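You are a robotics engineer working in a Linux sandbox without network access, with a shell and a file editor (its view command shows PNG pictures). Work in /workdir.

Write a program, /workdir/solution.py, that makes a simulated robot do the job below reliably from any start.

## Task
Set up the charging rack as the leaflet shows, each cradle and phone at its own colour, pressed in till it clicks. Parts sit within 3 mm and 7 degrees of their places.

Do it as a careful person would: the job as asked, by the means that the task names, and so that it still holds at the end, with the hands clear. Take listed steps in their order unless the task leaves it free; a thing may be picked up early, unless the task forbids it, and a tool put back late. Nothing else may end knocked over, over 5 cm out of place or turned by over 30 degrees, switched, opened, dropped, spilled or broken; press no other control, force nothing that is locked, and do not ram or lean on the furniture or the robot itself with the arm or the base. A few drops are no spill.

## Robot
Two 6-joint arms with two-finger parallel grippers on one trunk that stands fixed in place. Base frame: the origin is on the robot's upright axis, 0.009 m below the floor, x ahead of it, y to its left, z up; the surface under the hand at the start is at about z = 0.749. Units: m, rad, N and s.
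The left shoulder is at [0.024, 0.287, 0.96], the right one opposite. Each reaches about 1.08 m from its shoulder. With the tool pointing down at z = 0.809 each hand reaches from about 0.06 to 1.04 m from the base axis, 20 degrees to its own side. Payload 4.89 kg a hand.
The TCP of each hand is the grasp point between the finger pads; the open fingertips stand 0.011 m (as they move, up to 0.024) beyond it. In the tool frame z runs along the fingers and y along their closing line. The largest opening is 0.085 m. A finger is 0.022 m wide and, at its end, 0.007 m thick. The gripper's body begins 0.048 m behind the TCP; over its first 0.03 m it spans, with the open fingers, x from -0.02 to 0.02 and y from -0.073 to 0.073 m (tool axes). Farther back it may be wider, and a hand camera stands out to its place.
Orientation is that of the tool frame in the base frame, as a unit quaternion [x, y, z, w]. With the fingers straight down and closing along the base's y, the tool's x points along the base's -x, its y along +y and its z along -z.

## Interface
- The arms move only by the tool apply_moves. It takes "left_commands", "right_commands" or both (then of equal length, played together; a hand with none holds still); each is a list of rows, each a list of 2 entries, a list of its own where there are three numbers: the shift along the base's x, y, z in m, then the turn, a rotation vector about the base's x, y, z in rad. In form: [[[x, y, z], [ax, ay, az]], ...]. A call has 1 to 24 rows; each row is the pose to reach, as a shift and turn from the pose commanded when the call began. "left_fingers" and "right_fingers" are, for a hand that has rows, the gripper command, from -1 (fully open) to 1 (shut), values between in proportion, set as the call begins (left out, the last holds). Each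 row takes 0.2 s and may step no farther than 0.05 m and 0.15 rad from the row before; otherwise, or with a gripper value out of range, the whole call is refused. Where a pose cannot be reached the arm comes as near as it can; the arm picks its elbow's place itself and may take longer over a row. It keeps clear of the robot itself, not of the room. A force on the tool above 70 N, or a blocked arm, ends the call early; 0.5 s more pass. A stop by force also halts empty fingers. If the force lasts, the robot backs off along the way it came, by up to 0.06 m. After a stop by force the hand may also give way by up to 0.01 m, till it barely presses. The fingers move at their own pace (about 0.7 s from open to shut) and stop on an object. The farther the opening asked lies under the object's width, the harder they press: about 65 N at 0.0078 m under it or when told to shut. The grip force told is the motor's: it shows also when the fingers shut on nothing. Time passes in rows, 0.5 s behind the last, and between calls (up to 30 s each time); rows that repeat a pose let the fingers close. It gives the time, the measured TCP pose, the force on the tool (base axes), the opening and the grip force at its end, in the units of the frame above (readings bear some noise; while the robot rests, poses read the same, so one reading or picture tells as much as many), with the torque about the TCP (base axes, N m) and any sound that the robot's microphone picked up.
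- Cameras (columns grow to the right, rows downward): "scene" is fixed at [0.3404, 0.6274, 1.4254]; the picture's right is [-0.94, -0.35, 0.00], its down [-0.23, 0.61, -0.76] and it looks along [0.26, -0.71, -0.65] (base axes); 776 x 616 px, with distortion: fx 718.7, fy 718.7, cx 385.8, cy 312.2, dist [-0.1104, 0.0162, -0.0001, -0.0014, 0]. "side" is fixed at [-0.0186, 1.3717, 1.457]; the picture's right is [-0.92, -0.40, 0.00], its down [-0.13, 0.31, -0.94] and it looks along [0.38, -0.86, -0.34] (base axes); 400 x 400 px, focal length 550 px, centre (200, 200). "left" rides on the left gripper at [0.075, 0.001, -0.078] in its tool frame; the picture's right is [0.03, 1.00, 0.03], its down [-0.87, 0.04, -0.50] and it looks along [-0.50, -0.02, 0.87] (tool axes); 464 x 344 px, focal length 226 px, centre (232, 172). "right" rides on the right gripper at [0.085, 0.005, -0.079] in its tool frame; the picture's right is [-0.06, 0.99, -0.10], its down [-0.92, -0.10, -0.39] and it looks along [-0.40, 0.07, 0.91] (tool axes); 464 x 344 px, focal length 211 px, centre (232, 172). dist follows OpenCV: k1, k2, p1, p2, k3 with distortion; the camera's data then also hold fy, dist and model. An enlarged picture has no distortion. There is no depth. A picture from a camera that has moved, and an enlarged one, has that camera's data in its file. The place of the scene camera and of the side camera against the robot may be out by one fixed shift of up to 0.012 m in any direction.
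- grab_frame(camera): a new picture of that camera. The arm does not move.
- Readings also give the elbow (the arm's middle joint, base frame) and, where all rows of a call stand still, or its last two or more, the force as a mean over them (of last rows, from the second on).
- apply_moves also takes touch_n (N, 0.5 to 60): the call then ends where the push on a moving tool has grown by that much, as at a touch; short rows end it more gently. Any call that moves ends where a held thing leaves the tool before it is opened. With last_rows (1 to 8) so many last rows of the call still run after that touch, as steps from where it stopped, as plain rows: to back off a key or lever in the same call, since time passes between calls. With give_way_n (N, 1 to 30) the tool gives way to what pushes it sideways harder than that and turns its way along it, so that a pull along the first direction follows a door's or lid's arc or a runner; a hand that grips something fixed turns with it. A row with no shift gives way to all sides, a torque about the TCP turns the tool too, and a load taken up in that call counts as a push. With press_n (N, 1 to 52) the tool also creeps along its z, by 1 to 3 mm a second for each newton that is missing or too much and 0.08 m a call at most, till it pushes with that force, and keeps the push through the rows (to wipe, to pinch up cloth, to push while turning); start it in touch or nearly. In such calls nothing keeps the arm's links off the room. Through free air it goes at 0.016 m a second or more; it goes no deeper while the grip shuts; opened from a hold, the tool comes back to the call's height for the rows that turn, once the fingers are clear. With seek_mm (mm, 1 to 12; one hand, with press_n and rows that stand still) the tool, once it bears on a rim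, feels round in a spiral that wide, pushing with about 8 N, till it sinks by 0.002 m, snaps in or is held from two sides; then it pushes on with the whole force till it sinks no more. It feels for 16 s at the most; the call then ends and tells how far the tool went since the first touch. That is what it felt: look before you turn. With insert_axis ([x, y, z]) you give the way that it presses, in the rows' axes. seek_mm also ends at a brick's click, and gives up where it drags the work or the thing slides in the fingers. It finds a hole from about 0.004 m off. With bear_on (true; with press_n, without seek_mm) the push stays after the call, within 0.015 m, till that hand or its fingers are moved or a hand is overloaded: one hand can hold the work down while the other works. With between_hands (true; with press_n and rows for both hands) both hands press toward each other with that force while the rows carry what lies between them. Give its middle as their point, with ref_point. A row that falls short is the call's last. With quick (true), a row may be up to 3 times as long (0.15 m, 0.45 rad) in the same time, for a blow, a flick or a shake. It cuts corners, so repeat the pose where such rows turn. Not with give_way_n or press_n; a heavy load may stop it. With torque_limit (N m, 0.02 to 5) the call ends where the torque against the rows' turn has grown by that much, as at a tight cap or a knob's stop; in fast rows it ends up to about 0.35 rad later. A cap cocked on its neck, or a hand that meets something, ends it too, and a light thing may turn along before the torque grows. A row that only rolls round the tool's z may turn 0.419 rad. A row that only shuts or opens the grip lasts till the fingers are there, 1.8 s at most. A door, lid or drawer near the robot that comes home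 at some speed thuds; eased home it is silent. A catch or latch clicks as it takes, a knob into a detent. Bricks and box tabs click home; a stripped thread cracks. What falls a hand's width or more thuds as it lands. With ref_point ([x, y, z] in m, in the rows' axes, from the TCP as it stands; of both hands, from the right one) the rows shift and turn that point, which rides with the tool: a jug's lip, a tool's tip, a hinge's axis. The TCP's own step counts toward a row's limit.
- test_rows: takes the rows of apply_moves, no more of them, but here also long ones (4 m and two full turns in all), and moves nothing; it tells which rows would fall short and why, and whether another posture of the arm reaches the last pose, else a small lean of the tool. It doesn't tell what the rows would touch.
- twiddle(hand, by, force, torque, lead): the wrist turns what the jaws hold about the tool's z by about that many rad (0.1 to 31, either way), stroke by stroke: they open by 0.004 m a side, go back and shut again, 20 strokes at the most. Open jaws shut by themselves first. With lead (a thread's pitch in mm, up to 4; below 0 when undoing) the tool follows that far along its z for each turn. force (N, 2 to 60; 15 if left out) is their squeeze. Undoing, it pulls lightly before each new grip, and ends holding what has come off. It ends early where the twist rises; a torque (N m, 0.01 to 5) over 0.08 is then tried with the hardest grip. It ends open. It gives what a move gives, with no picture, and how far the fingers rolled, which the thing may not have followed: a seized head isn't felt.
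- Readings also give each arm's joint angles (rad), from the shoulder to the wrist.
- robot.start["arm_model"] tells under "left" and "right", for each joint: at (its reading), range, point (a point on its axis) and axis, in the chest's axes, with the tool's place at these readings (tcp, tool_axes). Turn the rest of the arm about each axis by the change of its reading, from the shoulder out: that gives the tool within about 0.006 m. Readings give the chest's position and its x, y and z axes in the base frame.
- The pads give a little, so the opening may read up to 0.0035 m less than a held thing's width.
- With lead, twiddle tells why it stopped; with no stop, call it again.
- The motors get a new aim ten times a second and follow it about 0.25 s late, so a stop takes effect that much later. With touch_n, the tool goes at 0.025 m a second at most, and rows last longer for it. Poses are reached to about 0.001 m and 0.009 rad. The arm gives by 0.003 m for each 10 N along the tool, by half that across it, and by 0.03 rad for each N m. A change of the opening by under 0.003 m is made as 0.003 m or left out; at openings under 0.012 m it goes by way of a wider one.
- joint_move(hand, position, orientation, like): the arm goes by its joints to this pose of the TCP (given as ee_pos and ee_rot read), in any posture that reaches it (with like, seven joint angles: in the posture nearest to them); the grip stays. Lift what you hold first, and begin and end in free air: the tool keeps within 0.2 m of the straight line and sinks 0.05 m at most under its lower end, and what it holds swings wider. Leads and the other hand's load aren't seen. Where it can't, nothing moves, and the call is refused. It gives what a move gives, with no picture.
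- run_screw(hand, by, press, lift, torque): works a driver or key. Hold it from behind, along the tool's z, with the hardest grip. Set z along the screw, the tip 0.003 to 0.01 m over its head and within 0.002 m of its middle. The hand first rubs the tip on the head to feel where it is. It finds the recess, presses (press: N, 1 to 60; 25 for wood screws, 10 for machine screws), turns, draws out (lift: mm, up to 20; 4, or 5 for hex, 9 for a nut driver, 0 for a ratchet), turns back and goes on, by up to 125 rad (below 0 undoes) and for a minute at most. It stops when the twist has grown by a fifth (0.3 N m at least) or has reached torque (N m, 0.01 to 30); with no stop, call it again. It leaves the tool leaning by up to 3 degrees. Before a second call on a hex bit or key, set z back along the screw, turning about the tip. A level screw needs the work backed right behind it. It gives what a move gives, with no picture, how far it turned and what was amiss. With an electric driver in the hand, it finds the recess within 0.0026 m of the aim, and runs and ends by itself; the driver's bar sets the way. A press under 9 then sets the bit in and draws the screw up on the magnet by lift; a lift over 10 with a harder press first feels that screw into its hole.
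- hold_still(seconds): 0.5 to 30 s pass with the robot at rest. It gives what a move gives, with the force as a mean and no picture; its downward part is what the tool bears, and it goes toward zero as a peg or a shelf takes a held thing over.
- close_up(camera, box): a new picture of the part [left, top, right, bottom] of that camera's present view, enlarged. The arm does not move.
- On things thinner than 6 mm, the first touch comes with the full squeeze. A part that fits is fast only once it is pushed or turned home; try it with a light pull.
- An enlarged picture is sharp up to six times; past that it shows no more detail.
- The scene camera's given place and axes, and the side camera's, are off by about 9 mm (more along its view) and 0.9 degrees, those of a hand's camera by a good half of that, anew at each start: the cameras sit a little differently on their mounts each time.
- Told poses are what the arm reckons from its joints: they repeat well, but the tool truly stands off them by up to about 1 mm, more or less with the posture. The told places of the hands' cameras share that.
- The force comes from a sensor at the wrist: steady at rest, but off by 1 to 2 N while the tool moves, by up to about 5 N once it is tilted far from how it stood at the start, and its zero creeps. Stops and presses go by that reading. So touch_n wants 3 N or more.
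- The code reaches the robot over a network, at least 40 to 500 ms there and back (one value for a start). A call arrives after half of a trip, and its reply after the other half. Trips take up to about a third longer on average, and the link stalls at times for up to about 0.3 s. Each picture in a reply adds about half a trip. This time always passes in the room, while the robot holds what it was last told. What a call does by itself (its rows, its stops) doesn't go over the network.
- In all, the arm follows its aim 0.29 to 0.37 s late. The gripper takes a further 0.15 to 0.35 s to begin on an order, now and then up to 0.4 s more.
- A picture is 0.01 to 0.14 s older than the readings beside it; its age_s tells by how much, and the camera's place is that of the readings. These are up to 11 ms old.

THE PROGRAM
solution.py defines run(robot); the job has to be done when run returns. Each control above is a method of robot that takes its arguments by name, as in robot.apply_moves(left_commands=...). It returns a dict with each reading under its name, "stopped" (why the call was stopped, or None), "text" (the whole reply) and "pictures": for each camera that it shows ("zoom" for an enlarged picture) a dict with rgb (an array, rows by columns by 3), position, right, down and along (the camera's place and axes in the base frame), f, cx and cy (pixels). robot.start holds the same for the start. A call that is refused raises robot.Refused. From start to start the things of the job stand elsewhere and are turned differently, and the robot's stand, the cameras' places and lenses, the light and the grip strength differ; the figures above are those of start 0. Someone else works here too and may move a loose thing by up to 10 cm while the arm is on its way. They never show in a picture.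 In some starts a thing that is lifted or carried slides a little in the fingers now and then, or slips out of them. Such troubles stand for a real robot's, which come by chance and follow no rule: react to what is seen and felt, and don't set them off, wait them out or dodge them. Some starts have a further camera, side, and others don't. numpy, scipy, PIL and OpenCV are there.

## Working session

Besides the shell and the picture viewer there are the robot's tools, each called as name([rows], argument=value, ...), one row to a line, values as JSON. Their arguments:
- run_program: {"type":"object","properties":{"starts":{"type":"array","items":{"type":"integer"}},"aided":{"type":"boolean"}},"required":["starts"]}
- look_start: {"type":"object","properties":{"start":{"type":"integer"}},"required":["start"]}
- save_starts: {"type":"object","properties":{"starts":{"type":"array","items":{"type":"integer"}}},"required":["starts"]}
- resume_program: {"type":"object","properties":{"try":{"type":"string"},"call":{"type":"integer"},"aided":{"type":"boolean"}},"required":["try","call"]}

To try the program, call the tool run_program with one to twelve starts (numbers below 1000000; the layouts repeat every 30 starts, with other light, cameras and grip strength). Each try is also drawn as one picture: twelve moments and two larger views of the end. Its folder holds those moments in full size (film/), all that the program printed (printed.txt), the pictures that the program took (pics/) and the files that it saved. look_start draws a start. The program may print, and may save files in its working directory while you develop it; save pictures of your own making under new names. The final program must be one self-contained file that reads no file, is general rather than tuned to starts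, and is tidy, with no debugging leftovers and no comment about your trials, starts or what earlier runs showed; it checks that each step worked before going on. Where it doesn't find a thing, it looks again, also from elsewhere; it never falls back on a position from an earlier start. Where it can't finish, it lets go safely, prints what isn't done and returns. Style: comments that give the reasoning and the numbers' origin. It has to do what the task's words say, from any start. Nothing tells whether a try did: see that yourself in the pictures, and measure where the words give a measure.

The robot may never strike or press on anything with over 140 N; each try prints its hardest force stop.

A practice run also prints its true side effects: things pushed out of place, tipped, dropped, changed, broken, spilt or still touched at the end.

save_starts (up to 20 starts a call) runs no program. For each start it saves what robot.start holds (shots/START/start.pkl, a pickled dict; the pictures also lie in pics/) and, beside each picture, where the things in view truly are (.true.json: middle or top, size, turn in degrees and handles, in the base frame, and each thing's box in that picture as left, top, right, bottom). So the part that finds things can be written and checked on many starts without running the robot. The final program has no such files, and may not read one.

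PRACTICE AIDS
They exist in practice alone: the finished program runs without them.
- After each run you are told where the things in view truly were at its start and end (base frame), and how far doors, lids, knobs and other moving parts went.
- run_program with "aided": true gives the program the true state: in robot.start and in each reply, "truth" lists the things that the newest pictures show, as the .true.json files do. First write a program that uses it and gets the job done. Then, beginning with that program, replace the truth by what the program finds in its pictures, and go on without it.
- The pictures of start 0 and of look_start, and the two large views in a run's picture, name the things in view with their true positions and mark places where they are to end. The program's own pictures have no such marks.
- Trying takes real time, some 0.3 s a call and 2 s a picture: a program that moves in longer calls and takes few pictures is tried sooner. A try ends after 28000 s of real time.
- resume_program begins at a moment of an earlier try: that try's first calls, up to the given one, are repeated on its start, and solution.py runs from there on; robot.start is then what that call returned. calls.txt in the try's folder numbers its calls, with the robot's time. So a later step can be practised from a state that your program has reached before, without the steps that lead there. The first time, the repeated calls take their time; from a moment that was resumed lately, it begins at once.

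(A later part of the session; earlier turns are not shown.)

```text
Trying again with the divider: it has been moved
Trying again with the divider: the fingers did not get round it
Trying again with the divider: the fingers did not get round it
Trying again with the divider: the fingers did not get round it
Trying again with the divider: it has been moved
Trying again with the divider: the fingers did not get round it
Trying again with the divider: the fingers did not get round it
Trying again with the divider: the fingers did not get round it
Trying again with the divider: the fingers did not get round it
undone ['divider', 'divider', 'divider', 'divider', 'divider', 'divider'] t 4065.6
VERDICT 16 [('grey divider', np.float64(93.4), -1, 0), ('grey divider', np.float64(93.2), 0, 0), ('grey divider', np.float64(93.1), -1, 0), ('grey divider', np.float64(92.8), 0, 0), ('grey divider', np.float64(92.9), 0, 0), ('grey divider', np.float64(93.5), -1, 0), ('red cradle', np.float64(202.3), 0, 0), ('red phone', np.float64(202.3), -180, 0), ('orange cradle', np.float64(129.9), 0, 0), ('orange phone', np.float64(129.9), -180, 0), ('yellow cradle', np.float64(93.1), 0, 0), ('yellow phone', np.float64(93.1), -180, 0), ('green cradle', np.float64(128.8), 0, 0), ('green phone', np.float64(128.8), 179, 0), ('pink cradle', np.float64(201.8), 0, 0), ('pink phone', np.float64(201.8), -180, 0)]

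start 40: the program ran to its end; ended at 3128 s after 1331 calls; force stops 0; side effects: none; picture: runs/014_start40/film.png
truly, at the start (base frame, m): grey divider middle [0.416, 0.179, 0.783], turned -136.0 degrees; grey divider middle [0.459, 0.19, 0.783], turned 63.0 degrees; grey divider middle [0.501, 0.201, 0.783], turned -165.0 degrees; grey divider middle [0.545, 0.232, 0.783], turned 167.0 degrees; grey divider middle [0.602, 0.213, 0.783], turned -163.0 degrees; grey divider middle [0.619, 0.233, 0.783], turned -166.0 degrees; red cradle middle [0.494, -0.091, 0.766], turned 91.0 degrees; red phone middle [0.625, -0.213, 0.817], turned -112.0 degrees; orange cradle middle [0.469, 0.019, 0.766], turned 111.0 degrees; orange phone middle [0.686, -0.203, 0.817], turned 15.0 degrees; yellow cradle middle [0.522, -0.15, 0.766], turned 92.0 degrees; yellow phone middle [0.515, -0.262, 0.817], turned -165.0 degrees; green cradle middle [0.464, 0.085, 0.766], turned 108.0 degrees; green phone middle [0.579, -0.222, 0.817], turned -104.0 degrees; pink cradle middle [0.48, -0.042, 0.766], turned 108.0 degrees; pink phone middle [0.737, -0.19, 0.817], turned 63.0 degrees
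truly, at the end (base frame, m): grey divider middle [0.664, -0.054, 0.795], turned -75.0 degrees; grey divider middle [0.676, -0.098, 0.795], turned 105.0 degrees; grey divider middle [0.503, 0.202, 0.783], turned -165.0 degrees; grey divider middle [0.652, -0.009, 0.795], turned 105.0 degrees; grey divider middle [0.629, 0.079, 0.795], turned -75.0 degrees; grey divider middle [0.64, 0.035, 0.795], turned 105.0 degrees; red cradle middle [0.623, 0.101, 0.777], turned 105.0 degrees; red phone middle [0.623, 0.101, 0.84], turned -75.0 degrees; orange cradle middle [0.635, 0.057, 0.777], turned 105.0 degrees; orange phone middle [0.635, 0.057, 0.84], turned -75.0 degrees; yellow cradle middle [0.647, 0.013, 0.777], turned 105.0 degrees; yellow phone middle [0.647, 0.013, 0.84], turned -75.0 degrees; green cradle middle [0.658, -0.031, 0.777], turned 105.0 degrees; green phone middle [0.658, -0.031, 0.84], turned -75.0 degrees; pink cradle middle [0.67, -0.076, 0.777], turned 105.0 degrees; pink phone middle [0.67, -0.076, 0.84], turned -76.0 degrees
Trying again with the cradle for bay 2 from the right: stopped in row 9 (right hand): the held thing left the tool; the commanded pose is now the measured one
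Trying again with the divider: stopped in row 5 (left hand): the held thing left the tool; the commanded pose is now the measured one
Trying again with the divider: the fingers did not get round it
Trying again with the divider: the fingers did not get round it
Trying again with the divider: the fingers did not get round it
Trying again with the divider: the fingers did not get round it
Trying again with the divider: the fingers did not get round it
Trying again with the divider: the fingers did not get round it
Trying again with the divider: it has been moved
Trying again with the divider: it has been moved
Trying again with the divider: the fingers did not get round it
Trying again with the divider: it has been moved
Trying again with the divider: the fingers did not get round it
Trying again with the divider: the fingers did not get round it
Trying again with the divider: the fingers did not get round it
Trying again with the divider: it has been moved
Trying again with the divider: the fingers did not get round it
Trying again with the divider: the fingers did not get round it
Trying again with the divider: the fingers did not get round it
Trying again with the divider: the fingers did not get round it
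Trying again with the divider: the fingers did not get round it
Trying again with the divider: the fingers did not get round it
undone ['divider', 'divider', 'divider', 'divider', 'divider', 'divider'] t 3127.9
VERDICT 16 [('grey divider', np.float64(94.4), 0, 0), ('grey divider', np.float64(94.9), 0, 0), ('grey divider', np.float64(105.6), -90, 5), ('grey divider', np.float64(94.2), 0, 0), ('grey divider', np.float64(94.1), 0, 0), ('grey divider', np.float64(93.7), 0, 0), ('red cradle', np.float64(205.2), 0, 0), ('red phone', np.float64(205.2), -180, 0), ('orange cradle', np.float64(131.2), 0, 0), ('orange phone', np.float64(131.2), -180, 0), ('yellow cradle', np.float64(94.9), 0, 0), ('yellow phone', np.float64(94.9), -180, 0), ('green cradle', np.float64(131.2), 0, 0), ('green phone', np.float64(131.2), -180, 0), ('pink cradle', np.float64(206.4), 0, 0), ('pink phone', np.float64(206.4), 179, 0)]

start 42: the program ran to its end; ended at 4993 s after 1911 calls; force stops 1, the hardest at 70 N; side effects: none; picture: runs/014_start42/film.png
truly, at the start (base frame, m): grey divider middle [0.728, 0.267, 0.781], turned 29.0 degrees; grey divider middle [0.786, 0.239, 0.781], turned 179.0 degrees; grey divider middle [0.814, 0.251, 0.781], turned 16.0 degrees; grey divider middle [0.85, 0.271, 0.781], turned 33.0 degrees; grey divider middle [0.899, 0.248, 0.781], turned 178.0 degrees; grey divider middle [0.951, 0.221, 0.781], turned -175.0 degrees; red cradle middle [0.76, 0.03, 0.764], turned 102.0 degrees; red phone middle [0.698, -0.168, 0.815], turned 62.0 degrees; orange cradle middle [0.718, -0.082, 0.764], turned -73.0 degrees; orange phone middle [0.912, -0.19, 0.815], turned 131.0 degrees; yellow cradle middle [0.751, -0.03, 0.764], turned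 82.0 degrees; yellow phone middle [0.746, -0.163, 0.815], turned 172.0 degrees; green cradle middle [0.728, 0.136, 0.764], turned 81.0 degrees; green phone middle [0.869, -0.18, 0.815], turned 178.0 degrees; pink cradle middle [0.748, 0.069, 0.764], turned 96.0 degrees; pink phone middle [0.818, -0.178, 0.815], turned 125.0 degrees
truly, at the end (base frame, m): grey divider middle [0.892, -0.078, 0.792], turned 88.0 degrees; grey divider middle [0.897, 0.056, 0.792], turned 88.0 degrees; grey divider middle [0.899, 0.1, 0.792], turned 88.0 degrees; grey divider middle [0.894, -0.033, 0.792], turned 88.0 degrees; grey divider middle [0.896, 0.011, 0.792], turned -92.0 degrees; grey divider middle [0.753, 0.16, 0.781], turned -93.0 degrees; red cradle middle [0.899, 0.123, 0.776], turned 88.0 degrees; red phone middle [0.899, 0.123, 0.837], turned -92.0 degrees; orange cradle middle [0.898, 0.078, 0.776], turned -92.0 degrees; orange phone middle [0.898, 0.078, 0.837], turned -92.0 degrees; yellow cradle middle [0.896, 0.034, 0.776], turned 88.0 degrees; yellow phone middle [0.896, 0.034, 0.837], turned -92.0 degrees; green cradle middle [0.895, -0.011, 0.776], turned 88.0 degrees; green phone middle [0.895, -0.011, 0.837], turned -92.0 degrees; pink cradle middle [0.893, -0.056, 0.777], turned -92.0 degrees; pink phone middle [0.893, -0.056, 0.838], turned -92.0 degrees
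g again with the divider: the fingers did not get round it
Trying again with the divider: the fingers did not get round it
Trying again with the divider: the fingers did not get round it
Trying again with the divider: the fingers did not get round it
Trying again with the divider: it has been moved
Trying again with the divider: it has been moved
Trying again with the divider: the fingers did not get round it
Trying again with the divider: the fingers did not get round it
Trying again with the divider: the fingers did not get round it
Trying again with the divider: the fingers did not get round it
Trying again with the divider: it has been moved
Trying again with the divider: it has been moved
Trying again with the divider: the fingers did not get round it
Trying again with the divider: the fingers did not get round it
Trying again with the divider: the fingers did not get round it
Trying again with the divider: it has been moved
Trying again with the divider: the fingers did not get round it
Trying again with the divider: it has been moved
Trying again with the divider: the fingers did not get round it
Trying again with the divider: the fingers did not get round it
Trying again with the divider: the fingers did not get round it
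Trying again with the divider: the fingers did not get round it
Trying again with the divider: the fingers did not get round it
Trying again with the divider: stopped in row 3 (right hand): the force on the tool passed its limit at 70 N (the readings are from after the stop) (hand on the other arm); the commanded pose is now the measured one
Trying again with the divider: the fingers did not get round it
Trying again with the divider: the fingers did not get round it
undone ['divider', 'divider', 'divider', 'divider', 'divider', 'divider'] t 4992.0
VERDICT 16 [('grey divider', np.float64(91.5), 0, 0), ('grey divider', np.float64(92.4), 0, 0), ('grey divider', np.float64(93.1), 0, 0), ('grey divider', np.float64(92.1), 0, 0), ('grey divider', np.float64(92.8), 0, 0), ('grey divider', np.float64(56.6), -1, 0), ('red cradle', np.float64(200.8), 0, 0), ('red phone', np.float64(200.8), 180, 0), ('orange cradle', np.float64(128.2), 0, 0), ('orange phone', np.float64(128.2), 180, 0), ('yellow cradle', np.float64(92.1), 0, 0), ('yellow phone', np.float64(92.1), 180, 0), ('green cradle', np.float64(129.2), 0, 0), ('green phone', np.float64(129.2), 180, 0), ('pink cradle', np.float64(202.2), 0, 0), ('pink phone', np.float64(202.2), 180, 0)]

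start 44: the program ran to its end; ended at 3784 s after 1844 calls; force stops 0; side effects: none; picture: runs/014_start44/film.png
truly, at the start (base frame, m): grey divider middle [0.739, 0.301, 0.775], turned -17.0 degrees; grey divider middle [0.76, 0.28, 0.775], turned 177.0 degrees; grey divider middle [0.822, 0.296, 0.775], turned -43.0 degrees; grey divider middle [0.869, 0.288, 0.775], turned -179.0 degrees; grey divider middle [0.91, 0.262, 0.775], turned -172.0 degrees; grey divider middle [0.94, 0.296, 0.775], turned 26.0 degrees; red cradle middle [0.73, -0.056, 0.758], turned -105.0 degrees; red phone middle [0.819, -0.145, 0.809], turned -58.0 degrees; orange cradle middle [0.732, 0.02, 0.758], turned 99.0 degrees; orange phone middle [0.922, -0.149, 0.809], turned -142.0 degrees; yellow cradle middle [0.736, 0.13, 0.758], turned -71.0 degrees; yellow phone middle [0.768, -0.143, 0.809], turned 178.0 degrees; green cradle middle [0.731, 0.191, 0.758], turned -96.0 degrees; green phone middle [0.706, -0.149, 0.809], turned 117.0 degrees; pink cradle middle [0.748, 0.085, 0.758], turned 110.0 degrees; pink phone middle [0.871, -0.147, 0.809], turned -2.0 degrees
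truly, at the end (base frame, m): grey divider middle [0.752, 0.194, 0.775], turned -93.0 degrees; grey divider middle [0.902, 0.135, 0.786], turned 88.0 degrees; grey divider middle [0.894, -0.044, 0.786], turned -92.0 degrees; grey divider middle [0.9, 0.09, 0.786], turned -93.0 degrees; grey divider middle [0.898, 0.045, 0.786], turned -92.0 degrees; grey divider middle [0.896, 0.001, 0.786], turned 88.0 degrees; red cradle middle [0.903, 0.158, 0.77], turned -92.0 degrees; red phone middle [0.903, 0.158, 0.832], turned -92.0 degrees; orange cradle middle [0.901, 0.113, 0.77], turned 88.0 degrees; orange phone middle [0.901, 0.113, 0.832], turned -92.0 degrees; yellow cradle middle [0.899, 0.068, 0.77], turned -92.0 degrees; yellow phone middle [0.899, 0.068, 0.832], turned -92.0 degrees; green cradle middle [0.897, 0.023, 0.77], turned -92.0 degrees; green phone middle [0.897, 0.023, 0.832], turned -92.0 degrees; pink cradle middle [0.895, -0.022, 0.77], turned 88.0 degrees; pink phone middle [0.895, -0.022, 0.832], turned -92.0 degrees
Trying again with the divider: it has been moved
Trying again with the divider: the fingers did not get round it
Trying again with the divider: the fingers did not get round it
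Trying again with the divider: it has been moved
Trying again with the divider: the fingers did not get round it
Trying again with the divider: the fingers did not get round it
Trying again with the divider: the fingers did not get round it
Trying again with the divider: the fingers did not get round it
Trying again with the divider: the fingers did not get round it
Trying again with the divider: it has been moved
Trying again with the divider: the fingers did not get round it
Trying again with the divider: it has been moved
Trying again with the divider: the fingers did not get round it
Trying again with the divider: the fingers did not get round it
Trying again with the divider: the fingers did not get round it
Trying again with the divider: the fingers did not get round it
Trying again with the divider: the fingers did not get round it
Trying again with the divider: the fingers did not get round it
Trying again with the divider: it does not go into its seat
Trying again with the divider: the fingers did not get round it
Trying again with the divider: the fingers did not get round it
Trying again with the divider: it has been moved
Trying again with the divider: it has been moved
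Trying again with the divider: it has been moved
Trying again with the divider: it has been moved
Trying again with the divider: the fingers did not get round it
Trying again with the divider: it has been moved
undone ['divider', 'divider', 'divider', 'divider', 'divider', 'divider'] t 3783.9
VERDICT 16 [('grey divider', np.float64(60.7), -1, 0), ('grey divider', np.float64(93.1), 0, 0), ('grey divider', np.float64(92.1), 0, 0), ('grey divider', np.float64(92.9), -1, 0), ('grey divider', np.float64(92.6), 0, 0), ('grey divider', np.float64(92.4), 0, 0), ('red cradle', np.float64(203.4), 0, 0), ('red phone', np.float64(203.4), -180, 0), ('orange cradle', np.float64(129.8), 0, 0), ('orange phone', np.float64(129.8), -180, 0), ('yellow cradle', np.float64(92.7), 0, 0), ('yellow phone', np.float64(92.7), -180, 0), ('green cradle', np.float64(128.9), 0, 0), ('green phone', np.float64(128.9), -180, 0), ('pink cradle', np.float64(202.3), 0, 0), ('pink phone', np.float64(202.3), -180, 0)]

start 45: the program ran to its end; ended at 4456 s after 1789 calls; force stops 1, the hardest at 88 N; side effects: none; picture: runs/014_start45/film.png
truly, at the start (base frame, m): grey divider middle [0.654, 0.325, 0.774], turned -176.0 degrees; grey divider middle [0.698, 0.32, 0.774], turned -148.0 degrees; grey divider middle [0.75, 0.314, 0.774], turned -177.0 degrees; grey divider middle [0.789, 0.299, 0.774], turned -16.0 degrees; grey divider middle [0.819, 0.32, 0.774], turned 172.0 degrees; grey divider middle [0.88, 0.321, 0.774], turned -177.0 degrees; red cradle middle [0.692, 0.224, 0.757], turned -86.0 degrees; red phone middle [0.793, -0.116, 0.808], turned -69.0 degrees; orange cradle middle [0.699, 0.104, 0.757], turned -87.0 degrees; orange phone middle [0.684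, -0.115, 0.808], turned -89.0 degrees; yellow cradle middle [0.719, -0.011, 0.757], turned 99.0 degrees; yellow phone middle [0.845, -0.114, 0.808], turned -177.0 degrees; green cradle middle [0.707, 0.025, 0.757], turned -83.0 degrees; green phone middle [0.742, -0.119, 0.808], turned 3.0 degrees; pink cradle middle [0.69, 0.14, 0.757], turned 95.0 degrees; pink phone middle [0.897, -0.111, 0.808], turned -177.0 degrees
truly, at the end (base frame, m): grey divider middle [0.852, 0.126, 0.785], turned -87.0 degrees; grey divider middle [0.86, -0.009, 0.785], turned -87.0 degrees; grey divider middle [0.855, 0.081, 0.785], turned -87.0 degrees; grey divider middle [0.85, 0.171, 0.785], turned -87.0 degrees; grey divider middle [0.848, 0.216, 0.785], turned 93.0 degrees; grey divider middle [0.857, 0.036, 0.785], turned -87.0 degrees; red cradle middle [0.849, 0.193, 0.768], turned -87.0 degrees; red phone middle [0.849, 0.193, 0.831], turned -87.0 degrees; orange cradle middle [0.851, 0.148, 0.768], turned -87.0 degrees; orange phone middle [0.851, 0.148, 0.831], turned -87.0 degrees; yellow cradle middle [0.853, 0.103, 0.768], turned 93.0 degrees; yellow phone middle [0.853, 0.103, 0.831], turned -87.0 degrees; green cradle middle [0.856, 0.058, 0.77], turned 93.0 degrees; green phone middle [0.856, 0.058, 0.832], turned -88.0 degrees; pink cradle middle [0.858, 0.013, 0.768], turned 93.0 degrees; pink phone middle [0.858, 0.013, 0.831], turned -87.0 degrees
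Trying again with the divider: the fingers did not get round it
Trying again with the divider: stopped in row 12 (left hand): the force on the tool passed its limit at 88 N (the readings are from after the stop); the commanded pose is now the measured one
Trying again with the divider: the fingers did not get round it
Trying again with the divider: the fingers did not get round it
Trying again with the divider: it has been moved
Trying again with the divider: it has been moved
Trying again with the divider: the fingers did not get round it
Trying again with the divider: the fingers did not get round it
Trying again with the divider: the fingers did not get round it
Trying again with the divider: it has been moved
Trying again with the divider: the fingers did not get round it
Trying again with the divider: the fingers did not get round it
Trying again with the divider: the fingers did not get round it
Trying again with the divider: it has been moved
Trying again with the divider: it has been moved
Trying again with the divider: it has been moved
Trying again with the divider: it has been moved
Trying again with the divider: it has been moved
Trying again with the divider: the fingers did not get round it
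Trying again with the divider: the fingers did not get round it
Trying again with the divider: the fingers did not get round it
Trying again with the divider: the fingers did not get round it
Trying again with the divider: the fingers did not get round it
Trying again with the divider: the fingers did not get round it
Trying again with the divider: the fingers did not get round it
undone ['cradle for bay 2 from the right', 'divider', 'divider', 'divider', 'divider', 'divider', 'divider'] t 4455.0
VERDICT 16 [('grey divider', np.float64(91.9), 0, 0), ('grey divider', np.float64(91.8), 0, 0), ('grey divider', np.float64(92.2), 0, 0), ('grey divider', np.float64(92.6), 0, 0), ('grey divider', np.float64(93.2), 0, 0), ('grey divider', np.float64(91.5), 0, 0), ('red cradle', np.float64(202.1), 0, 0), ('red phone', np.float64(202.1), 180, 0), ('orange cradle', np.float64(128.4), 0, 0), ('orange phone', np.float64(128.4), 180, 0), ('yellow cradle', np.float64(91.5), 0, 0), ('yellow phone', np.float64(91.5), 180, 0), ('green cradle', np.float64(129.2), 0, 0), ('green phone', np.float64(129.2), 179, 0), ('pink cradle', np.float64(202.6), 0, 0), ('pink phone', np.float64(202.6), 180, 0)]

start 47: the program ran to its end; ended at 6262 s after 2745 calls; force stops 0; side effects: none; picture: runs/014_start47/film.png
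truly, at the start (base frame, m): grey divider middle [0.555, 0.236, 0.782], turned -172.0 degrees; grey divider middle [0.613, 0.222, 0.782], turned 140.0 degrees; grey divider middle [0.649, 0.211, 0.782], turned 172.0 degrees; grey divider middle [0.693, 0.206, 0.782], turned -148.0 degrees; grey divider middle [0.749, 0.201, 0.782], turned 168.0 degrees; grey divider middle [0.793, 0.167, 0.782], turned 159.0 degrees; red cradle middle [0.579, 0.043, 0.765], turned -109.0 degrees; red phone middle [0.666, -0.236, 0.817], turned -66.0 degrees; orange cradle middle [0.561, 0.0, 0.765], turned -98.0 degrees; orange phone middle [0.718, -0.243, 0.817], turned -51.0 degrees; yellow cradle middle [0.533, -0.093, 0.765], turned -66.0 degrees; yellow phone middle [0.614, -0.23, 0.817], turned -8.0 degrees; green cradle middle [0.557, 0.106, 0.765], turned 98.0 degrees; green phone middle [0.561, -0.223, 0.817], turned 107.0 degrees; pink cradle middle [0.548, -0.036, 0.765], turned 88.0 degrees; pink phone middle [0.509, -0.216, 0.817], turned -8.0 degrees
truly, at the end (base frame, m): grey divider middle [0.712, -0.043, 0.794], turned -97.0 degrees; grey divider middle [0.705, -0.089, 0.794], turned 82.0 degrees; grey divider middle [0.73, 0.094, 0.794], turned 83.0 degrees; grey divider middle [0.7, -0.134, 0.794], turned -98.0 degrees; grey divider middle [0.723, 0.049, 0.794], turned 82.0 degrees; grey divider middle [0.717, 0.003, 0.794], turned 82.0 degrees; red cradle middle [0.726, 0.072, 0.776], turned -98.0 degrees; red phone middle [0.579, -0.124, 0.817], turned 82.0 degrees; orange cradle middle [0.72, 0.026, 0.776], turned -97.0 degrees; orange phone middle [0.61, -0.056, 0.817], turned 83.0 degrees; yellow cradle middle [0.714, -0.02, 0.776], turned -97.0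 degrees; yellow phone middle [0.621, -0.008, 0.817], turned 82.0 degrees; green cradle middle [0.708, -0.066, 0.776], turned 82.0 degrees; green phone middle [0.626, 0.039, 0.817], turned 82.0 degrees; pink cradle middle [0.702, -0.111, 0.776], turned 82.0 degrees; pink phone middle [0.702, -0.111, 0.84], turned -98.0 degrees
t round it
Trying again with the divider: the fingers did not get round it
Trying again with the divider: the fingers did not get round it
Trying again with the divider: the fingers did not get round it
Trying again with the divider: the fingers did not get round it
Trying again with the divider: the fingers did not get round it
Trying again with the divider: the fingers did not get round it
Trying again with the phone for bay 3 from the right: it is not seen in the fingers
Trying again with the phone for bay 4 from the right: it is not seen in the fingers
Trying again with the phone for bay 5 from the right: it is not seen in the fingers
Trying again with the phone for bay 5 from the right: it is not seen in the fingers
Trying again with the phone for bay 5 from the right: it is not seen in the fingers
Trying again with the phone for bay 5 from the right: it is not seen in the fingers
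Trying again with the phone for bay 5 from the right: it is not seen in the fingers
Trying again with the phone for bay 3 from the right: it has been moved
Trying again with the phone for bay 4 from the right: it is not seen in the fingers
Trying again with the phone for bay 3 from the right: it has been moved
Trying again with the phone for bay 3 from the right: it has been moved
Trying again with the phone for bay 4 from the right: it has been moved
Trying again with the phone for bay 3 from the right: it has been moved
Trying again with the phone for bay 4 from the right: it is not seen in the fingers
Trying again with the phone for bay 4 from the right: it is not seen in the fingers
undone ['divider', 'divider', 'divider', 'divider', 'divider', 'divider', 'phone for bay 2 from the right', 'phone for bay 3 from the right', 'phone for bay 4 from the right', 'phone for bay 5 from the right'] t 6262.0
VERDICT 16 [('grey divider', np.float64(94.8), 1, 0), ('grey divider', np.float64(94.0), 0, 0), ('grey divider', np.float64(94.6), 1, 0), ('grey divider', np.float64(94.9), 0, 0), ('grey divider', np.float64(93.6), 0, 0), ('grey divider', np.float64(93.7), 0, 0), ('red cradle', np.float64(206.7), 0, 0), ('red phone', np.float64(45.4), 0, 180), ('orange cradle', np.float64(131.2), 1, 0), ('orange phone', np.float64(23.2), 1, 0), ('yellow cradle', np.float64(93.8), 1, 0), ('yellow phone', np.float64(22.5), 0, 0), ('green cradle', np.float64(132.2), 0, 0), ('green phone', np.float64(22.5), 0, 0), ('pink cradle', np.float64(207.0), 0, 0), ('pink phone', np.float64(207.0), 180, 0)]

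start 49: the program ran to its end; ended at 4554 s after 1859 calls; force stops 0; side effects: none; picture: runs/014_start49/film.png
truly, at the start (base frame, m): grey divider middle [0.328, 0.184, 0.765], turned -168.0 degrees; grey divider middle [0.362, 0.204, 0.765], turned 173.0 degrees; grey divider middle [0.409, 0.227, 0.765], turned -179.0 degrees; grey divider middle [0.447, 0.22, 0.765], turned -171.0 degrees; grey divider middle [0.523, 0.249, 0.765], turned 161.0 degrees; grey divider middle [0.573, 0.242, 0.765], turned -37.0 degrees; red cradle middle [0.472, 0.013, 0.748], turned 11.0 degrees; red phone middle [0.654, -0.204, 0.801], turned 62.0 degrees; orange cradle middle [0.395, 0.021, 0.748], turned 108.0 degrees; orange phone middle [0.48, -0.23, 0.801], turned 90.0 degrees; yellow cradle middle [0.397, -0.06, 0.748], turned -126.0 degrees; yellow phone middle [0.533, -0.22, 0.801], turned -169.0 degrees; green cradle middle [0.385, 0.111, 0.748], turned 104.0 degrees; green phone middle [0.585, -0.216, 0.801], turned 79.0 degrees; pink cradle middle [0.42, -0.127, 0.748], turned 59.0 degrees; pink phone middle [0.427, -0.24, 0.801], turned 11.0 degrees
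truly, at the end (base frame, m): grey divider middle [0.575, -0.054, 0.777], turned -79.0 degrees; grey divider middle [0.54, 0.131, 0.777], turned -79.0 degrees; grey divider middle [0.549, 0.085, 0.777], turned -79.0 degrees; grey divider middle [0.566, -0.008, 0.777], turned -79.0 degrees; grey divider middle [0.558, 0.038, 0.777], turned 101.0 degrees; grey divider middle [0.585, -0.101, 0.777], turned -79.0 degrees; red cradle middle [0.545, 0.108, 0.76], turned -80.0 degrees; red phone middle [0.545, 0.108, 0.825], turned -79.0 degrees; orange cradle middle [0.553, 0.062, 0.76], turned 101.0 degrees; orange phone middle [0.553, 0.062, 0.824], turned -79.0 degrees; yellow cradle middle [0.562, 0.015, 0.76], turned -79.0 degrees; yellow phone middle [0.562, 0.015, 0.825], turned -79.0 degrees; green cradle middle [0.571, -0.031, 0.76], turned 101.0 degrees; green phone middle [0.571, -0.031, 0.825], turned -79.0 degrees; pink cradle middle [0.58, -0.077, 0.76], turned 101.0 degrees; pink phone middle [0.58, -0.077, 0.825], turned -79.0 degrees
ain with the divider: the fingers did not get round it
Trying again with the divider: it has been moved
Trying again with the divider: the fingers did not get round it
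Trying again with the divider: the fingers did not get round it
Trying again with the divider: it has been moved
Trying again with the divider: the fingers did not get round it
Trying again with the divider: the fingers did not get round it
Trying again with the divider: it has been moved
Trying again with the divider: it has been moved
Trying again with the divider: it has been moved
Trying again with the divider: it has been moved
Trying again with the divider: the fingers did not get round it
Trying again with the divider: the fingers did not get round it
Trying again with the divider: it has been moved
Trying again with the divider: the fingers did not get round it
Trying again with the divider: it has been moved
Trying again with the divider: the fingers did not get round it
Trying again with the divider: it has been moved
Trying again with the divider: it has been moved
Trying again with the divider: it has been moved
Trying again with the divider: the fingers did not get round it
Trying again with the divider: the fingers did not get round it
Trying again with the divider: it has been moved
Trying again with the divider: the fingers did not get round it
Trying again with the divider: the fingers did not get round it
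Trying again with the divider: the fingers did not get round it
Trying again with the divider: it has been moved
Trying again with the divider: the fingers did not get round it
Trying again with the divider: the fingers did not get round it
Trying again with the divider: the fingers did not get round it
undone ['divider', 'divider', 'divider', 'divider', 'divider', 'divider'] t 4553.6
VERDICT 16 [('grey divider', np.float64(95.9), 0, 0), ('grey divider', np.float64(96.5), 0, 0), ('grey divider', np.float64(96.6), 0, 0), ('grey divider', np.float64(95.7), 0, 0), ('grey divider', np.float64(96.6), 0, 0), ('grey divider', np.float64(96.8), 0, 0), ('red cradle', np.float64(211.6), -1, 0), ('red phone', np.float64(211.6), -180, 0), ('orange cradle', np.float64(134.7), 0, 0), ('orange phone', np.float64(134.7), -180, 0), ('yellow cradle', np.float64(96.1), 0, 0), ('yellow phone', np.float64(96.1), -180, 0), ('green cradle', np.float64(135.1), 0, 0), ('green phone', np.float64(135.1), -180, 0), ('pink cradle', np.float64(212.0), 0, 0), ('pink phone', np.float64(212.0), -180, 0)]
```

```bash
cd /workdir && wc -l src/*.py dev_*.py && cat src/a_head.py src/b_arm.py
```

```text
  150 src/a_head.py
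  231 src/b_arm.py
   76 src/c_view.py
  138 src/d_rack.py
   89 src/e_part.py
  132 src/f_find.py
  192 src/g_plan.py
  500 src/h_job.py
   65 dev_aided.py
   11 dev_collect.py
   31 dev_common.py
   17 dev_press.py
   31 dev_run.py
 1663 total
"""Set up the charging rack: cradles, then dividers, then phones, in the leaflet's order.

The seats catch a part from only about 1 mm off, while the cameras' told places are out by
5 to 12 mm. So each hand's camera is first calibrated on the rack's five colour labels. The
parts are then found by their outlines in many views. Each is looked at again just before it
is taken, and is measured in the fingers, against the rack, just before it goes in: the rack
stands loose, and parts may be moved, slide or fall.

Poses are 4 x 4 matrices in the base frame; units are m, rad and N.
"""
import contextlib
import functools
import itertools

import cv2
import numpy as np
from numpy.linalg import inv, norm
from scipy.linalg import block_diag
from scipy.optimize import least_squares
from scipy.spatial.transform import Rotation

UP = np.array([0.0, 0.0, 1.0])
TOOL_DOWN = np.diag([-1.0, 1.0, -1.0])
QUARTER_TURNS = Rotation.create_group('O').as_matrix().round()  # the 24 ways to lay a box square
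TABLE_GUESS = 0.749  # from the task's text, good to about 0.012; only the first look uses it

# The kit, as measured in rectified close-ups. All of it shares one scale factor, which differs
# by some percent from kit to kit and is read off the labels' spacing. The rack's frame has its
# origin on the mat under the rack's middle, x away from the labels and y to the left.
PITCH = 0.048
RACK_SIZE = np.array([0.116, 0.267, 0.020])
LABEL_SIZE = np.array([0.011, 0.028])
LABEL_X = -0.0492
BAY_DEPTH = 0.008     # the bays and the dividers' slots alike
POCKET_DEPTH = 0.012  # a cradle's pocket
# A part's frame has x across its thickness (out of a phone's screen), y along it and z up.
PART_SIZE = {'cradle': (0.024, 0.080, 0.024), 'divider': (0.004, 0.080, 0.060),
             'phone': (0.009, 0.064, 0.132)}
DIVIDER_CUT = 0.008   # a divider's two upper corners are cut off
PHONE_CORNER = 0.009
BEVEL = {'cradle': 0.0012, 'divider': 0.0003, 'phone': 0.002}
LOOKS_SMALLER = 0.00025  # outlines in pictures lie so far inside what the fingers feel
# The middles of the rows in which the parts are laid out on the mat; they are looked for there first.
ROWS = {'cradle': (-0.158, 0, 0), 'divider': (-0.075, 0.229, 0), 'phone': (-0.075, -0.229, 0)}
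# Pairs of clips on the mat along two of the rows: count, pitch, half their distance, half size.
CLIPS = {'divider': (6, 0.0455, 0.0355, (0.0065, 0.0095, 0.007)),
         'phone': (5, 0.055, 0.029, (0.009, 0.0085, 0.008))}

FULL_OPENING = 0.085
RANDOM = np.random.default_rng(0)


class Trouble(Exception):
    """A step did not work out."""


# ---------------------------------------------------------------------------------- geometry

def unit(vector):
    return vector / norm(vector, axis=-1, keepdims=True)


def turn(rotation_vector):
    return Rotation.from_rotvec(rotation_vector).as_matrix()


def turn_between(start, end):
    """The rotation vector, in base axes, that takes one pose's axes to another's."""
    return Rotation.from_matrix(end[..., :3, :3] @ start[:3, :3].T).as_rotvec()


def make_pose(position, axes=np.eye(3)):
    pose = np.zeros(axes.shape[:-2] + (4, 4))
    pose[..., :3, :3], pose[..., :3, 3], pose[..., 3, 3] = axes, position, 1
    return pose


def nudge(steps):
    return make_pose(steps[..., :3], turn(steps[..., 3:]))


def distance_and_angle(pose, other):
    return norm(pose[:3, 3] - other[:3, 3]), norm(turn_between(pose, other))


def shifted(pose, shift):
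    pose = pose.copy()
    pose[..., :3, 3] += shift
    return pose


def transform(pose, points):
    """Points of any shape by one pose, or a list of points by each of many poses."""
    origin = pose[:3, 3] if pose.ndim == 2 else pose[:, None, :3, 3]
    return np.asarray(points) @ pose[..., :3, :3].swapaxes(-1, -2) + origin


def wrap(angle):
    return (angle + np.pi) % (2 * np.pi) - np.pi


def level_grid(pose, half_x, half_y, step):
    """Points that cover a rectangle in a pose's x-y plane, rows along x and columns along y."""
    rows, columns = (np.arange(-round(half / step), round(half / step) + 1) * step
                     for half in (half_x, half_y))
    return pose[:3, 3] + rows[:, None, None] * pose[:3, 0] + columns[:, None] * pose[:3, 1]


def box_corners(pose, half):
    return transform(pose, np.array(list(itertools.product((-1, 1), repeat=3))) * half)


def box_gap(poses, half, other_pose, other_half):
    """How far a box, at each of many poses, at least stays from another; below 0 they overlap.

    By the separating axis theorem: the widest gap along the boxes' axes and their cross products.
    """
    local = inv(other_pose) @ poses
    own = local[:, :3, :3].swapaxes(1, 2)
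    crossed = np.cross(own[:, :, None], np.eye(3)).reshape(-1, 9, 3)
    axes = unit(np.concatenate([own, np.broadcast_to(np.eye(3), own.shape), crossed + 1e-9], 1))
    apart = np.abs(axes @ local[:, :3, 3:])[..., 0]
    return (apart - np.abs(axes) @ other_half - np.abs(axes @ local[:, :3, :3]) @ half).max(1)


def clearance(tools, carried, obstacles):
    """For each tool pose, the least gap between boxes that ride on the tool and standing ones."""
    least = np.full(len(tools), 0.05)
    for pose, half in carried:
        poses = tools @ pose
        for other_pose, other_half in obstacles:
            beyond = np.abs(transform(inv(other_pose), poses[:, :3, 3])) - other_half
            near = norm(np.maximum(beyond, 0), axis=1) - norm(half) < least
            if near.any():
                gap = box_gap(poses[near], half, other_pose, other_half)
                least[near] = np.minimum(least[near], gap)
    return least


def first_hit(eye, points, boxes):
    """At what share of the way from an eye to each point the ray first meets a box, else inf."""
    share = np.full(points.shape[:-1], np.inf)
    for pose, half in boxes:
        start, ray = transform(inv(pose), eye), (points - eye) @ pose[:3, :3] + 1e-12
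        middle, spread = -start / ray, half / np.abs(ray)
        enter, leave = (middle - spread).max(-1), (middle + spread).min(-1)
        share = np.where((0 < enter) & (enter < leave), np.minimum(share, enter), share)
    return share


# ------------------------------------------------------------------------------------- robot

def tip_reach(opening):
    """How far the fingertips stand beyond the TCP. They swing on links of 0.057 m, which gives
    the task's figures: 0.011 m open and 0.024 m shut."""
    return np.sqrt(0.057 ** 2 - (opening / 2 - 0.005) ** 2) - 0.0323


def told_pose(picture):
    axes = np.column_stack([picture['right'], picture['down'], picture['along']])
    return make_pose(picture['position'], Rotation.from_matrix(axes).as_matrix())


class Arm:
    """One arm with its gripper and camera."""

    def __init__(self, robot, name):
        self.robot, self.name = robot, name
        self.side = 1 if name == 'left' else -1
        self.reading = robot.start
        self.sounds = []
        self.lens = robot.start['pictures'][name]
        self.mount = inv(self.tool) @ told_pose(self.lens)
        self.mount_error = np.eye(4)
        self.white = self.hues = None  # of the rack and its labels, as this camera shows them
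        self.partner = None

        model = robot.start['arm_model'][name]
        points, axes = np.array(model['point']), np.array(model['axis'])
        self.shoulder = points[0] + robot.start['chest position']
        self.length = sum(norm(np.cross(points[b] - points[a], axes[3])) for a, b in ((1, 3), (3, 4)))
        self.wrist_aside = abs((points[6] - points[0]) @ axes[3])
        self.wrist_ahead = abs((points[6] - points[5]) @ axes[5])
        self.hand_length = abs((model['tcp'] - points[5]) @ axes[6])
        self.roll_limit = model['range'][6][1]

    @property
    def tool(self):
        return make_pose(self.reading[self.name + '_ee_pos'],
                         Rotation.from_quat(self.reading[self.name + '_ee_rot']).as_matrix())

    @property
    def opening(self):
        return self.reading[self.name + '_width']

    @property
    def force(self):
        return np.array(self.reading[self.name + '_force'])

    @property
    def clicked(self):
        """A latch snaps as it takes and pops as it lets go."""
        return [sound for sound in self.sounds if sound in ('snap', 'pop')][-1:] == ['snap']

    def boxes(self, opening, held=None):
        """The hand's shape in the tool frame, from pictures of it and from touching an edge with
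        it. With a held width, the fingers' boxes take in their way there."""
        outer = opening / 2
        inner = outer if held is None else held / 2
        tip, root, widest = tip_reach(2 * inner), tip_reach(opening) - 0.038, 0.063 + 0.3 * outer
        finger = [(0.011, outer + 0.0075, root, tip),                     # pad
                  (0.0075, outer + 0.0142, root, tip - 0.006),            # its backing
                  (0.015, outer + 0.034, -0.048, tip - 0.038),            # knuckle
                  (0.015, (outer + 0.034 + widest) / 2, -0.06, tip - 0.05)]  # outer link
        spans = [((-x, side * inner, back), (x, side * y, front))
                 for x, y, back, front in finger for side in (-1, 1)]
        lens = self.mount[:3, 3]
        spans += [((-0.02, -widest, -0.1), (0.02, widest, -0.048)),       # palm and drive links
                  ((-0.055, -0.04, -0.3), (0.04, 0.04, -0.082)),          # body and wrist
                  (lens - (0.045, 0.018, 0.04), lens + (0.015, 0.018, 0.0))]  # camera
        return [(make_pose(np.add(a, b) / 2), np.abs(np.subtract(b, a)) / 2) for a, b in spans]

    @property
    def standing_boxes(self):
        return [(self.tool @ pose, half) for pose, half in self.boxes(self.opening)]

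    def posture(self, tool):
        """Closed-form inverse kinematics, as far as needed: the heading of the arm's plane, the
        length that upper arm and forearm have to spare, the last joint's roll, and the pose of the
        housing between forearm and wrist."""
        fingers = tool[..., :3, 2]
        wrist = tool[..., :3, 3] - self.hand_length * fingers - self.shoulder
        heading = (np.arctan2(wrist[..., 1], wrist[..., 0]) + self.side * np.arcsin(
            np.minimum(self.wrist_aside / norm(wrist[..., :2], axis=-1), 1)))
        normal = np.stack([-np.sin(heading), np.cos(heading), 0 * heading], -1)
        ahead = unit(np.cross(fingers, normal))
        span = wrist - self.wrist_ahead * ahead + self.side * self.wrist_aside * normal
        roll = np.arctan2(-(ahead * tool[..., :3, 1]).sum(-1), -(ahead * tool[..., :3, 0]).sum(-1))
        housing = make_pose(self.shoulder + span - self.side * self.wrist_aside / 2 * normal,
                            np.stack([ahead, normal, np.cross(ahead, normal)], -1))
        return heading, self.length - norm(span, axis=-1), roll, housing

    def reaches(self, tool, spare=0.006):
        """With 0.006 m to spare the elbow is still bent by 0.24 rad and follows well."""
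        _, slack, roll, _ = self.posture(tool)
        return (slack > spare) & (slack < 0.6) & (np.abs(roll) < self.roll_limit - 0.1)

    def wrist_room(self, tools, obstacles):
        return clearance(self.posture(tools)[3], [(np.eye(4), np.array([0.055, 0.115, 0.045]))], obstacles)

    def lean_and_yaw(self, tool):
        """A pose's turn as a lean from the vertical and a yaw, the yaw counted so that going
        from one to another never passes the wrist's stop."""
        axis = np.cross(-UP, tool[:3, 2])
        lean = axis * np.arctan2(norm(axis), -tool[2, 2]) / max(norm(axis), 1e-9)
        level = turn(-lean) @ tool[:3, :3]
        heading, _, roll, _ = self.posture(tool)
        yaw = np.arctan2(-level[1, 0], -level[0, 0])
        return np.append(lean, heading + roll + wrap(yaw - heading - roll))

    def between(self, start, end, shares):
        """Poses at these shares of the way from one pose to another."""
        first, last = (np.append(p[:3, 3], self.lean_and_yaw(p)) for p in (start, end))
        steps = first + np.outer(shares, last - first)
        return np.array([make_pose(s[:3], turn(s[3:6]) @ turn(s[6] * UP) @ TOOL_DOWN) for s in steps])

    def send(self, rows, **options):
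        try:
            self.reading = self.robot.apply_moves(**{self.name + '_commands': rows}, **options)
        except self.robot.Refused as refusal:
            raise Trouble(refusal) from refusal
        if 'heard' in self.reading:
            self.sounds += str(self.reading['heard']).replace(',', ' ').split()
        return self.reading['stopped']

    def follow(self, poses, **options):
        """Play poses as rows; gives the reason of a stop, or None. Rows count from the measured
        pose, so that each move also takes out what the one before fell short by."""
        origin = self.tool
        for chunk in np.array_split(poses, -(-len(poses) // 24)):
            rows = [[(p[:3, 3] - origin[:3, 3]).tolist(), turn_between(origin, p).tolist()]
                    for p in chunk]
            stopped = self.send(rows, **options)
            if stopped:
                return stopped
            origin = chunk[-1]
        return None

    def move(self, *waypoints, pace=1.0, rest=0):
        """Go through free air, easing in and out at each waypoint. Easing makes the longest row
        1.5 times the mean, which at full pace stays under the limits of 0.05 m and 0.15 rad."""
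        poses = [self.tool]
        for end in waypoints:
            change = self.lean_and_yaw(end) - self.lean_and_yaw(poses[-1])
            rows = max(norm(end[:3, 3] - poses[-1][:3, 3]) / 0.032,
                       (norm(change[:3]) + abs(change[3])) / 0.095)
            shares = np.linspace(0, 1, int(rows / pace) + 2)[1:]
            poses.extend(self.between(poses[-1], end, shares ** 2 * (3 - 2 * shares)))
        stopped = self.follow(np.array(poses[1:] + poses[-1:] * rest))
        if stopped:
            raise Trouble(stopped)

    def feel(self, end, force, step=0.003):
        """Go slowly towards a pose; tells whether something ended the way early."""
        rows = max(norm(end[:3, 3] - self.tool[:3, 3]) / step, norm(turn_between(self.tool, end)) / 0.05)
        shares = np.linspace(0, 1, int(rows) + 2)[1:]
        return self.follow(self.between(self.tool, end, shares), touch_n=force) is not None

    def press(self, most, way):
        """Push down in steps of about 5 N till a click, the most force or the end of the way, then
        take the load off. The arm gives sideways as well, so each step also eases that force."""
        start, idle, sent = self.tool[:3, 3], self.force, np.zeros(3)
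        for _ in range(20):
            load = self.force - idle
            if self.clicked or load[2] > most or start[2] - self.tool[2, 3] > way:
                break
            step = 0.00015 * load * (1, 1, 0) - 0.0023 * UP
            if self.send([[(share * step).tolist(), [0, 0, 0]] for share in (0.5, 1)]):
                return  # a stop takes the load off by itself
            sent += step
        back = self.tool[:3, 3] - start - sent
        debug('  pressed', self.force - idle, (self.tool[:3, 3] - start) * 1000, sent * 1000, self.sounds)
        self.send([[(share * back).tolist(), [0, 0, 0]] for share in (0.3, 0.6, 0.9)])

    def back_off(self, shift):
        """Take the empty hand away. Leaving a thing that both fingers touched stops a move once."""
        end = shifted(self.tool, shift)
        try:
            self.move(end, pace=0.4)
        except Trouble:
            self.move(end, pace=0.4)

    def grip(self, opening):
        command = float(np.clip(1 - 2 * opening / FULL_OPENING, -1, 1))
        self.send([[[0, 0, 0], [0, 0, 0]]] * 3, **{self.name + '_fingers': command})

    def within_reach(self, tool):
        """The pose, drawn towards the shoulder as far as it takes to reach it."""
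        inward = unit((self.shoulder - tool[:3, 3]) * (1, 1, 0))
        for _ in range(60):
            if self.posture(tool)[1] > 0.004:
                break
            tool = shifted(tool, 0.005 * inward)
        return tool

    def travel(self, end, height, **options):
        """Go to a pose with the TCP no lower than a height on the level part of the way."""
        ends = [self.within_reach(shifted(p, (height - p[2, 3]) * UP))
                for p in (self.tool, end) if p[2, 3] < height - 0.002]
        self.move(*ends, end, **options)

    def viewing_pose(self, target, eye, yaw):
        """A tool pose that has the camera at or near an eye point, looking at a target.

        The part of the picture that the fingers leave free has its middle about 0.26 rad from the
        tool's z, so that ray is aimed. The roll about it is the reachable one nearest to the yaw.
        """
        rolls = np.linspace(-np.pi, np.pi, 72, endpoint=False)
        inward = unit((self.shoulder - eye) * (1, 1, 0))
        for retreat in np.arange(0, 0.5, 0.02):
            place = eye + retreat * inward
            ray = unit(target - place)
            across = unit(np.cross(ray, -turn(yaw * UP)[:, 0]))
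            axes = (turn(rolls[:, None] * ray) @ np.column_stack([np.cross(across, ray), across, ray])
                    @ turn([0, 0.26, 0]))
            tools = np.array([make_pose(place - a @ self.mount[:3, 3], a) for a in axes])
            cost = np.where(self.reaches(tools, 0.01), np.abs(rolls), np.inf)
            if cost.min() < 0.3 + 5 * retreat:
                return tools[cost.argmin()]
        raise Trouble('the %s camera cannot be brought to bear' % self.name)

    def picture(self, points):
        """A view from this hand's camera, enlarged so that it just holds the points. Even a whole
        one is taken as a close-up, since those have a colour cast of their own."""
        whole = View(self, self.lens, told=self.tool @ self.mount)
        pixels, size = whole.project(points), np.array(whole.rgb.shape[1::-1])
        share = np.clip((np.ptp(pixels, axis=0) / size).max(), 0.25, 0.98)
        corner = np.clip((pixels.min(0) + pixels.max(0) - share * size) / 2, 0, (1 - share) * size)
        box = [int(v) for v in (*corner, *(corner + share * size))]
        return View(self, self.robot.close_up(camera=self.name, box=box)['pictures']['zoom'])
```

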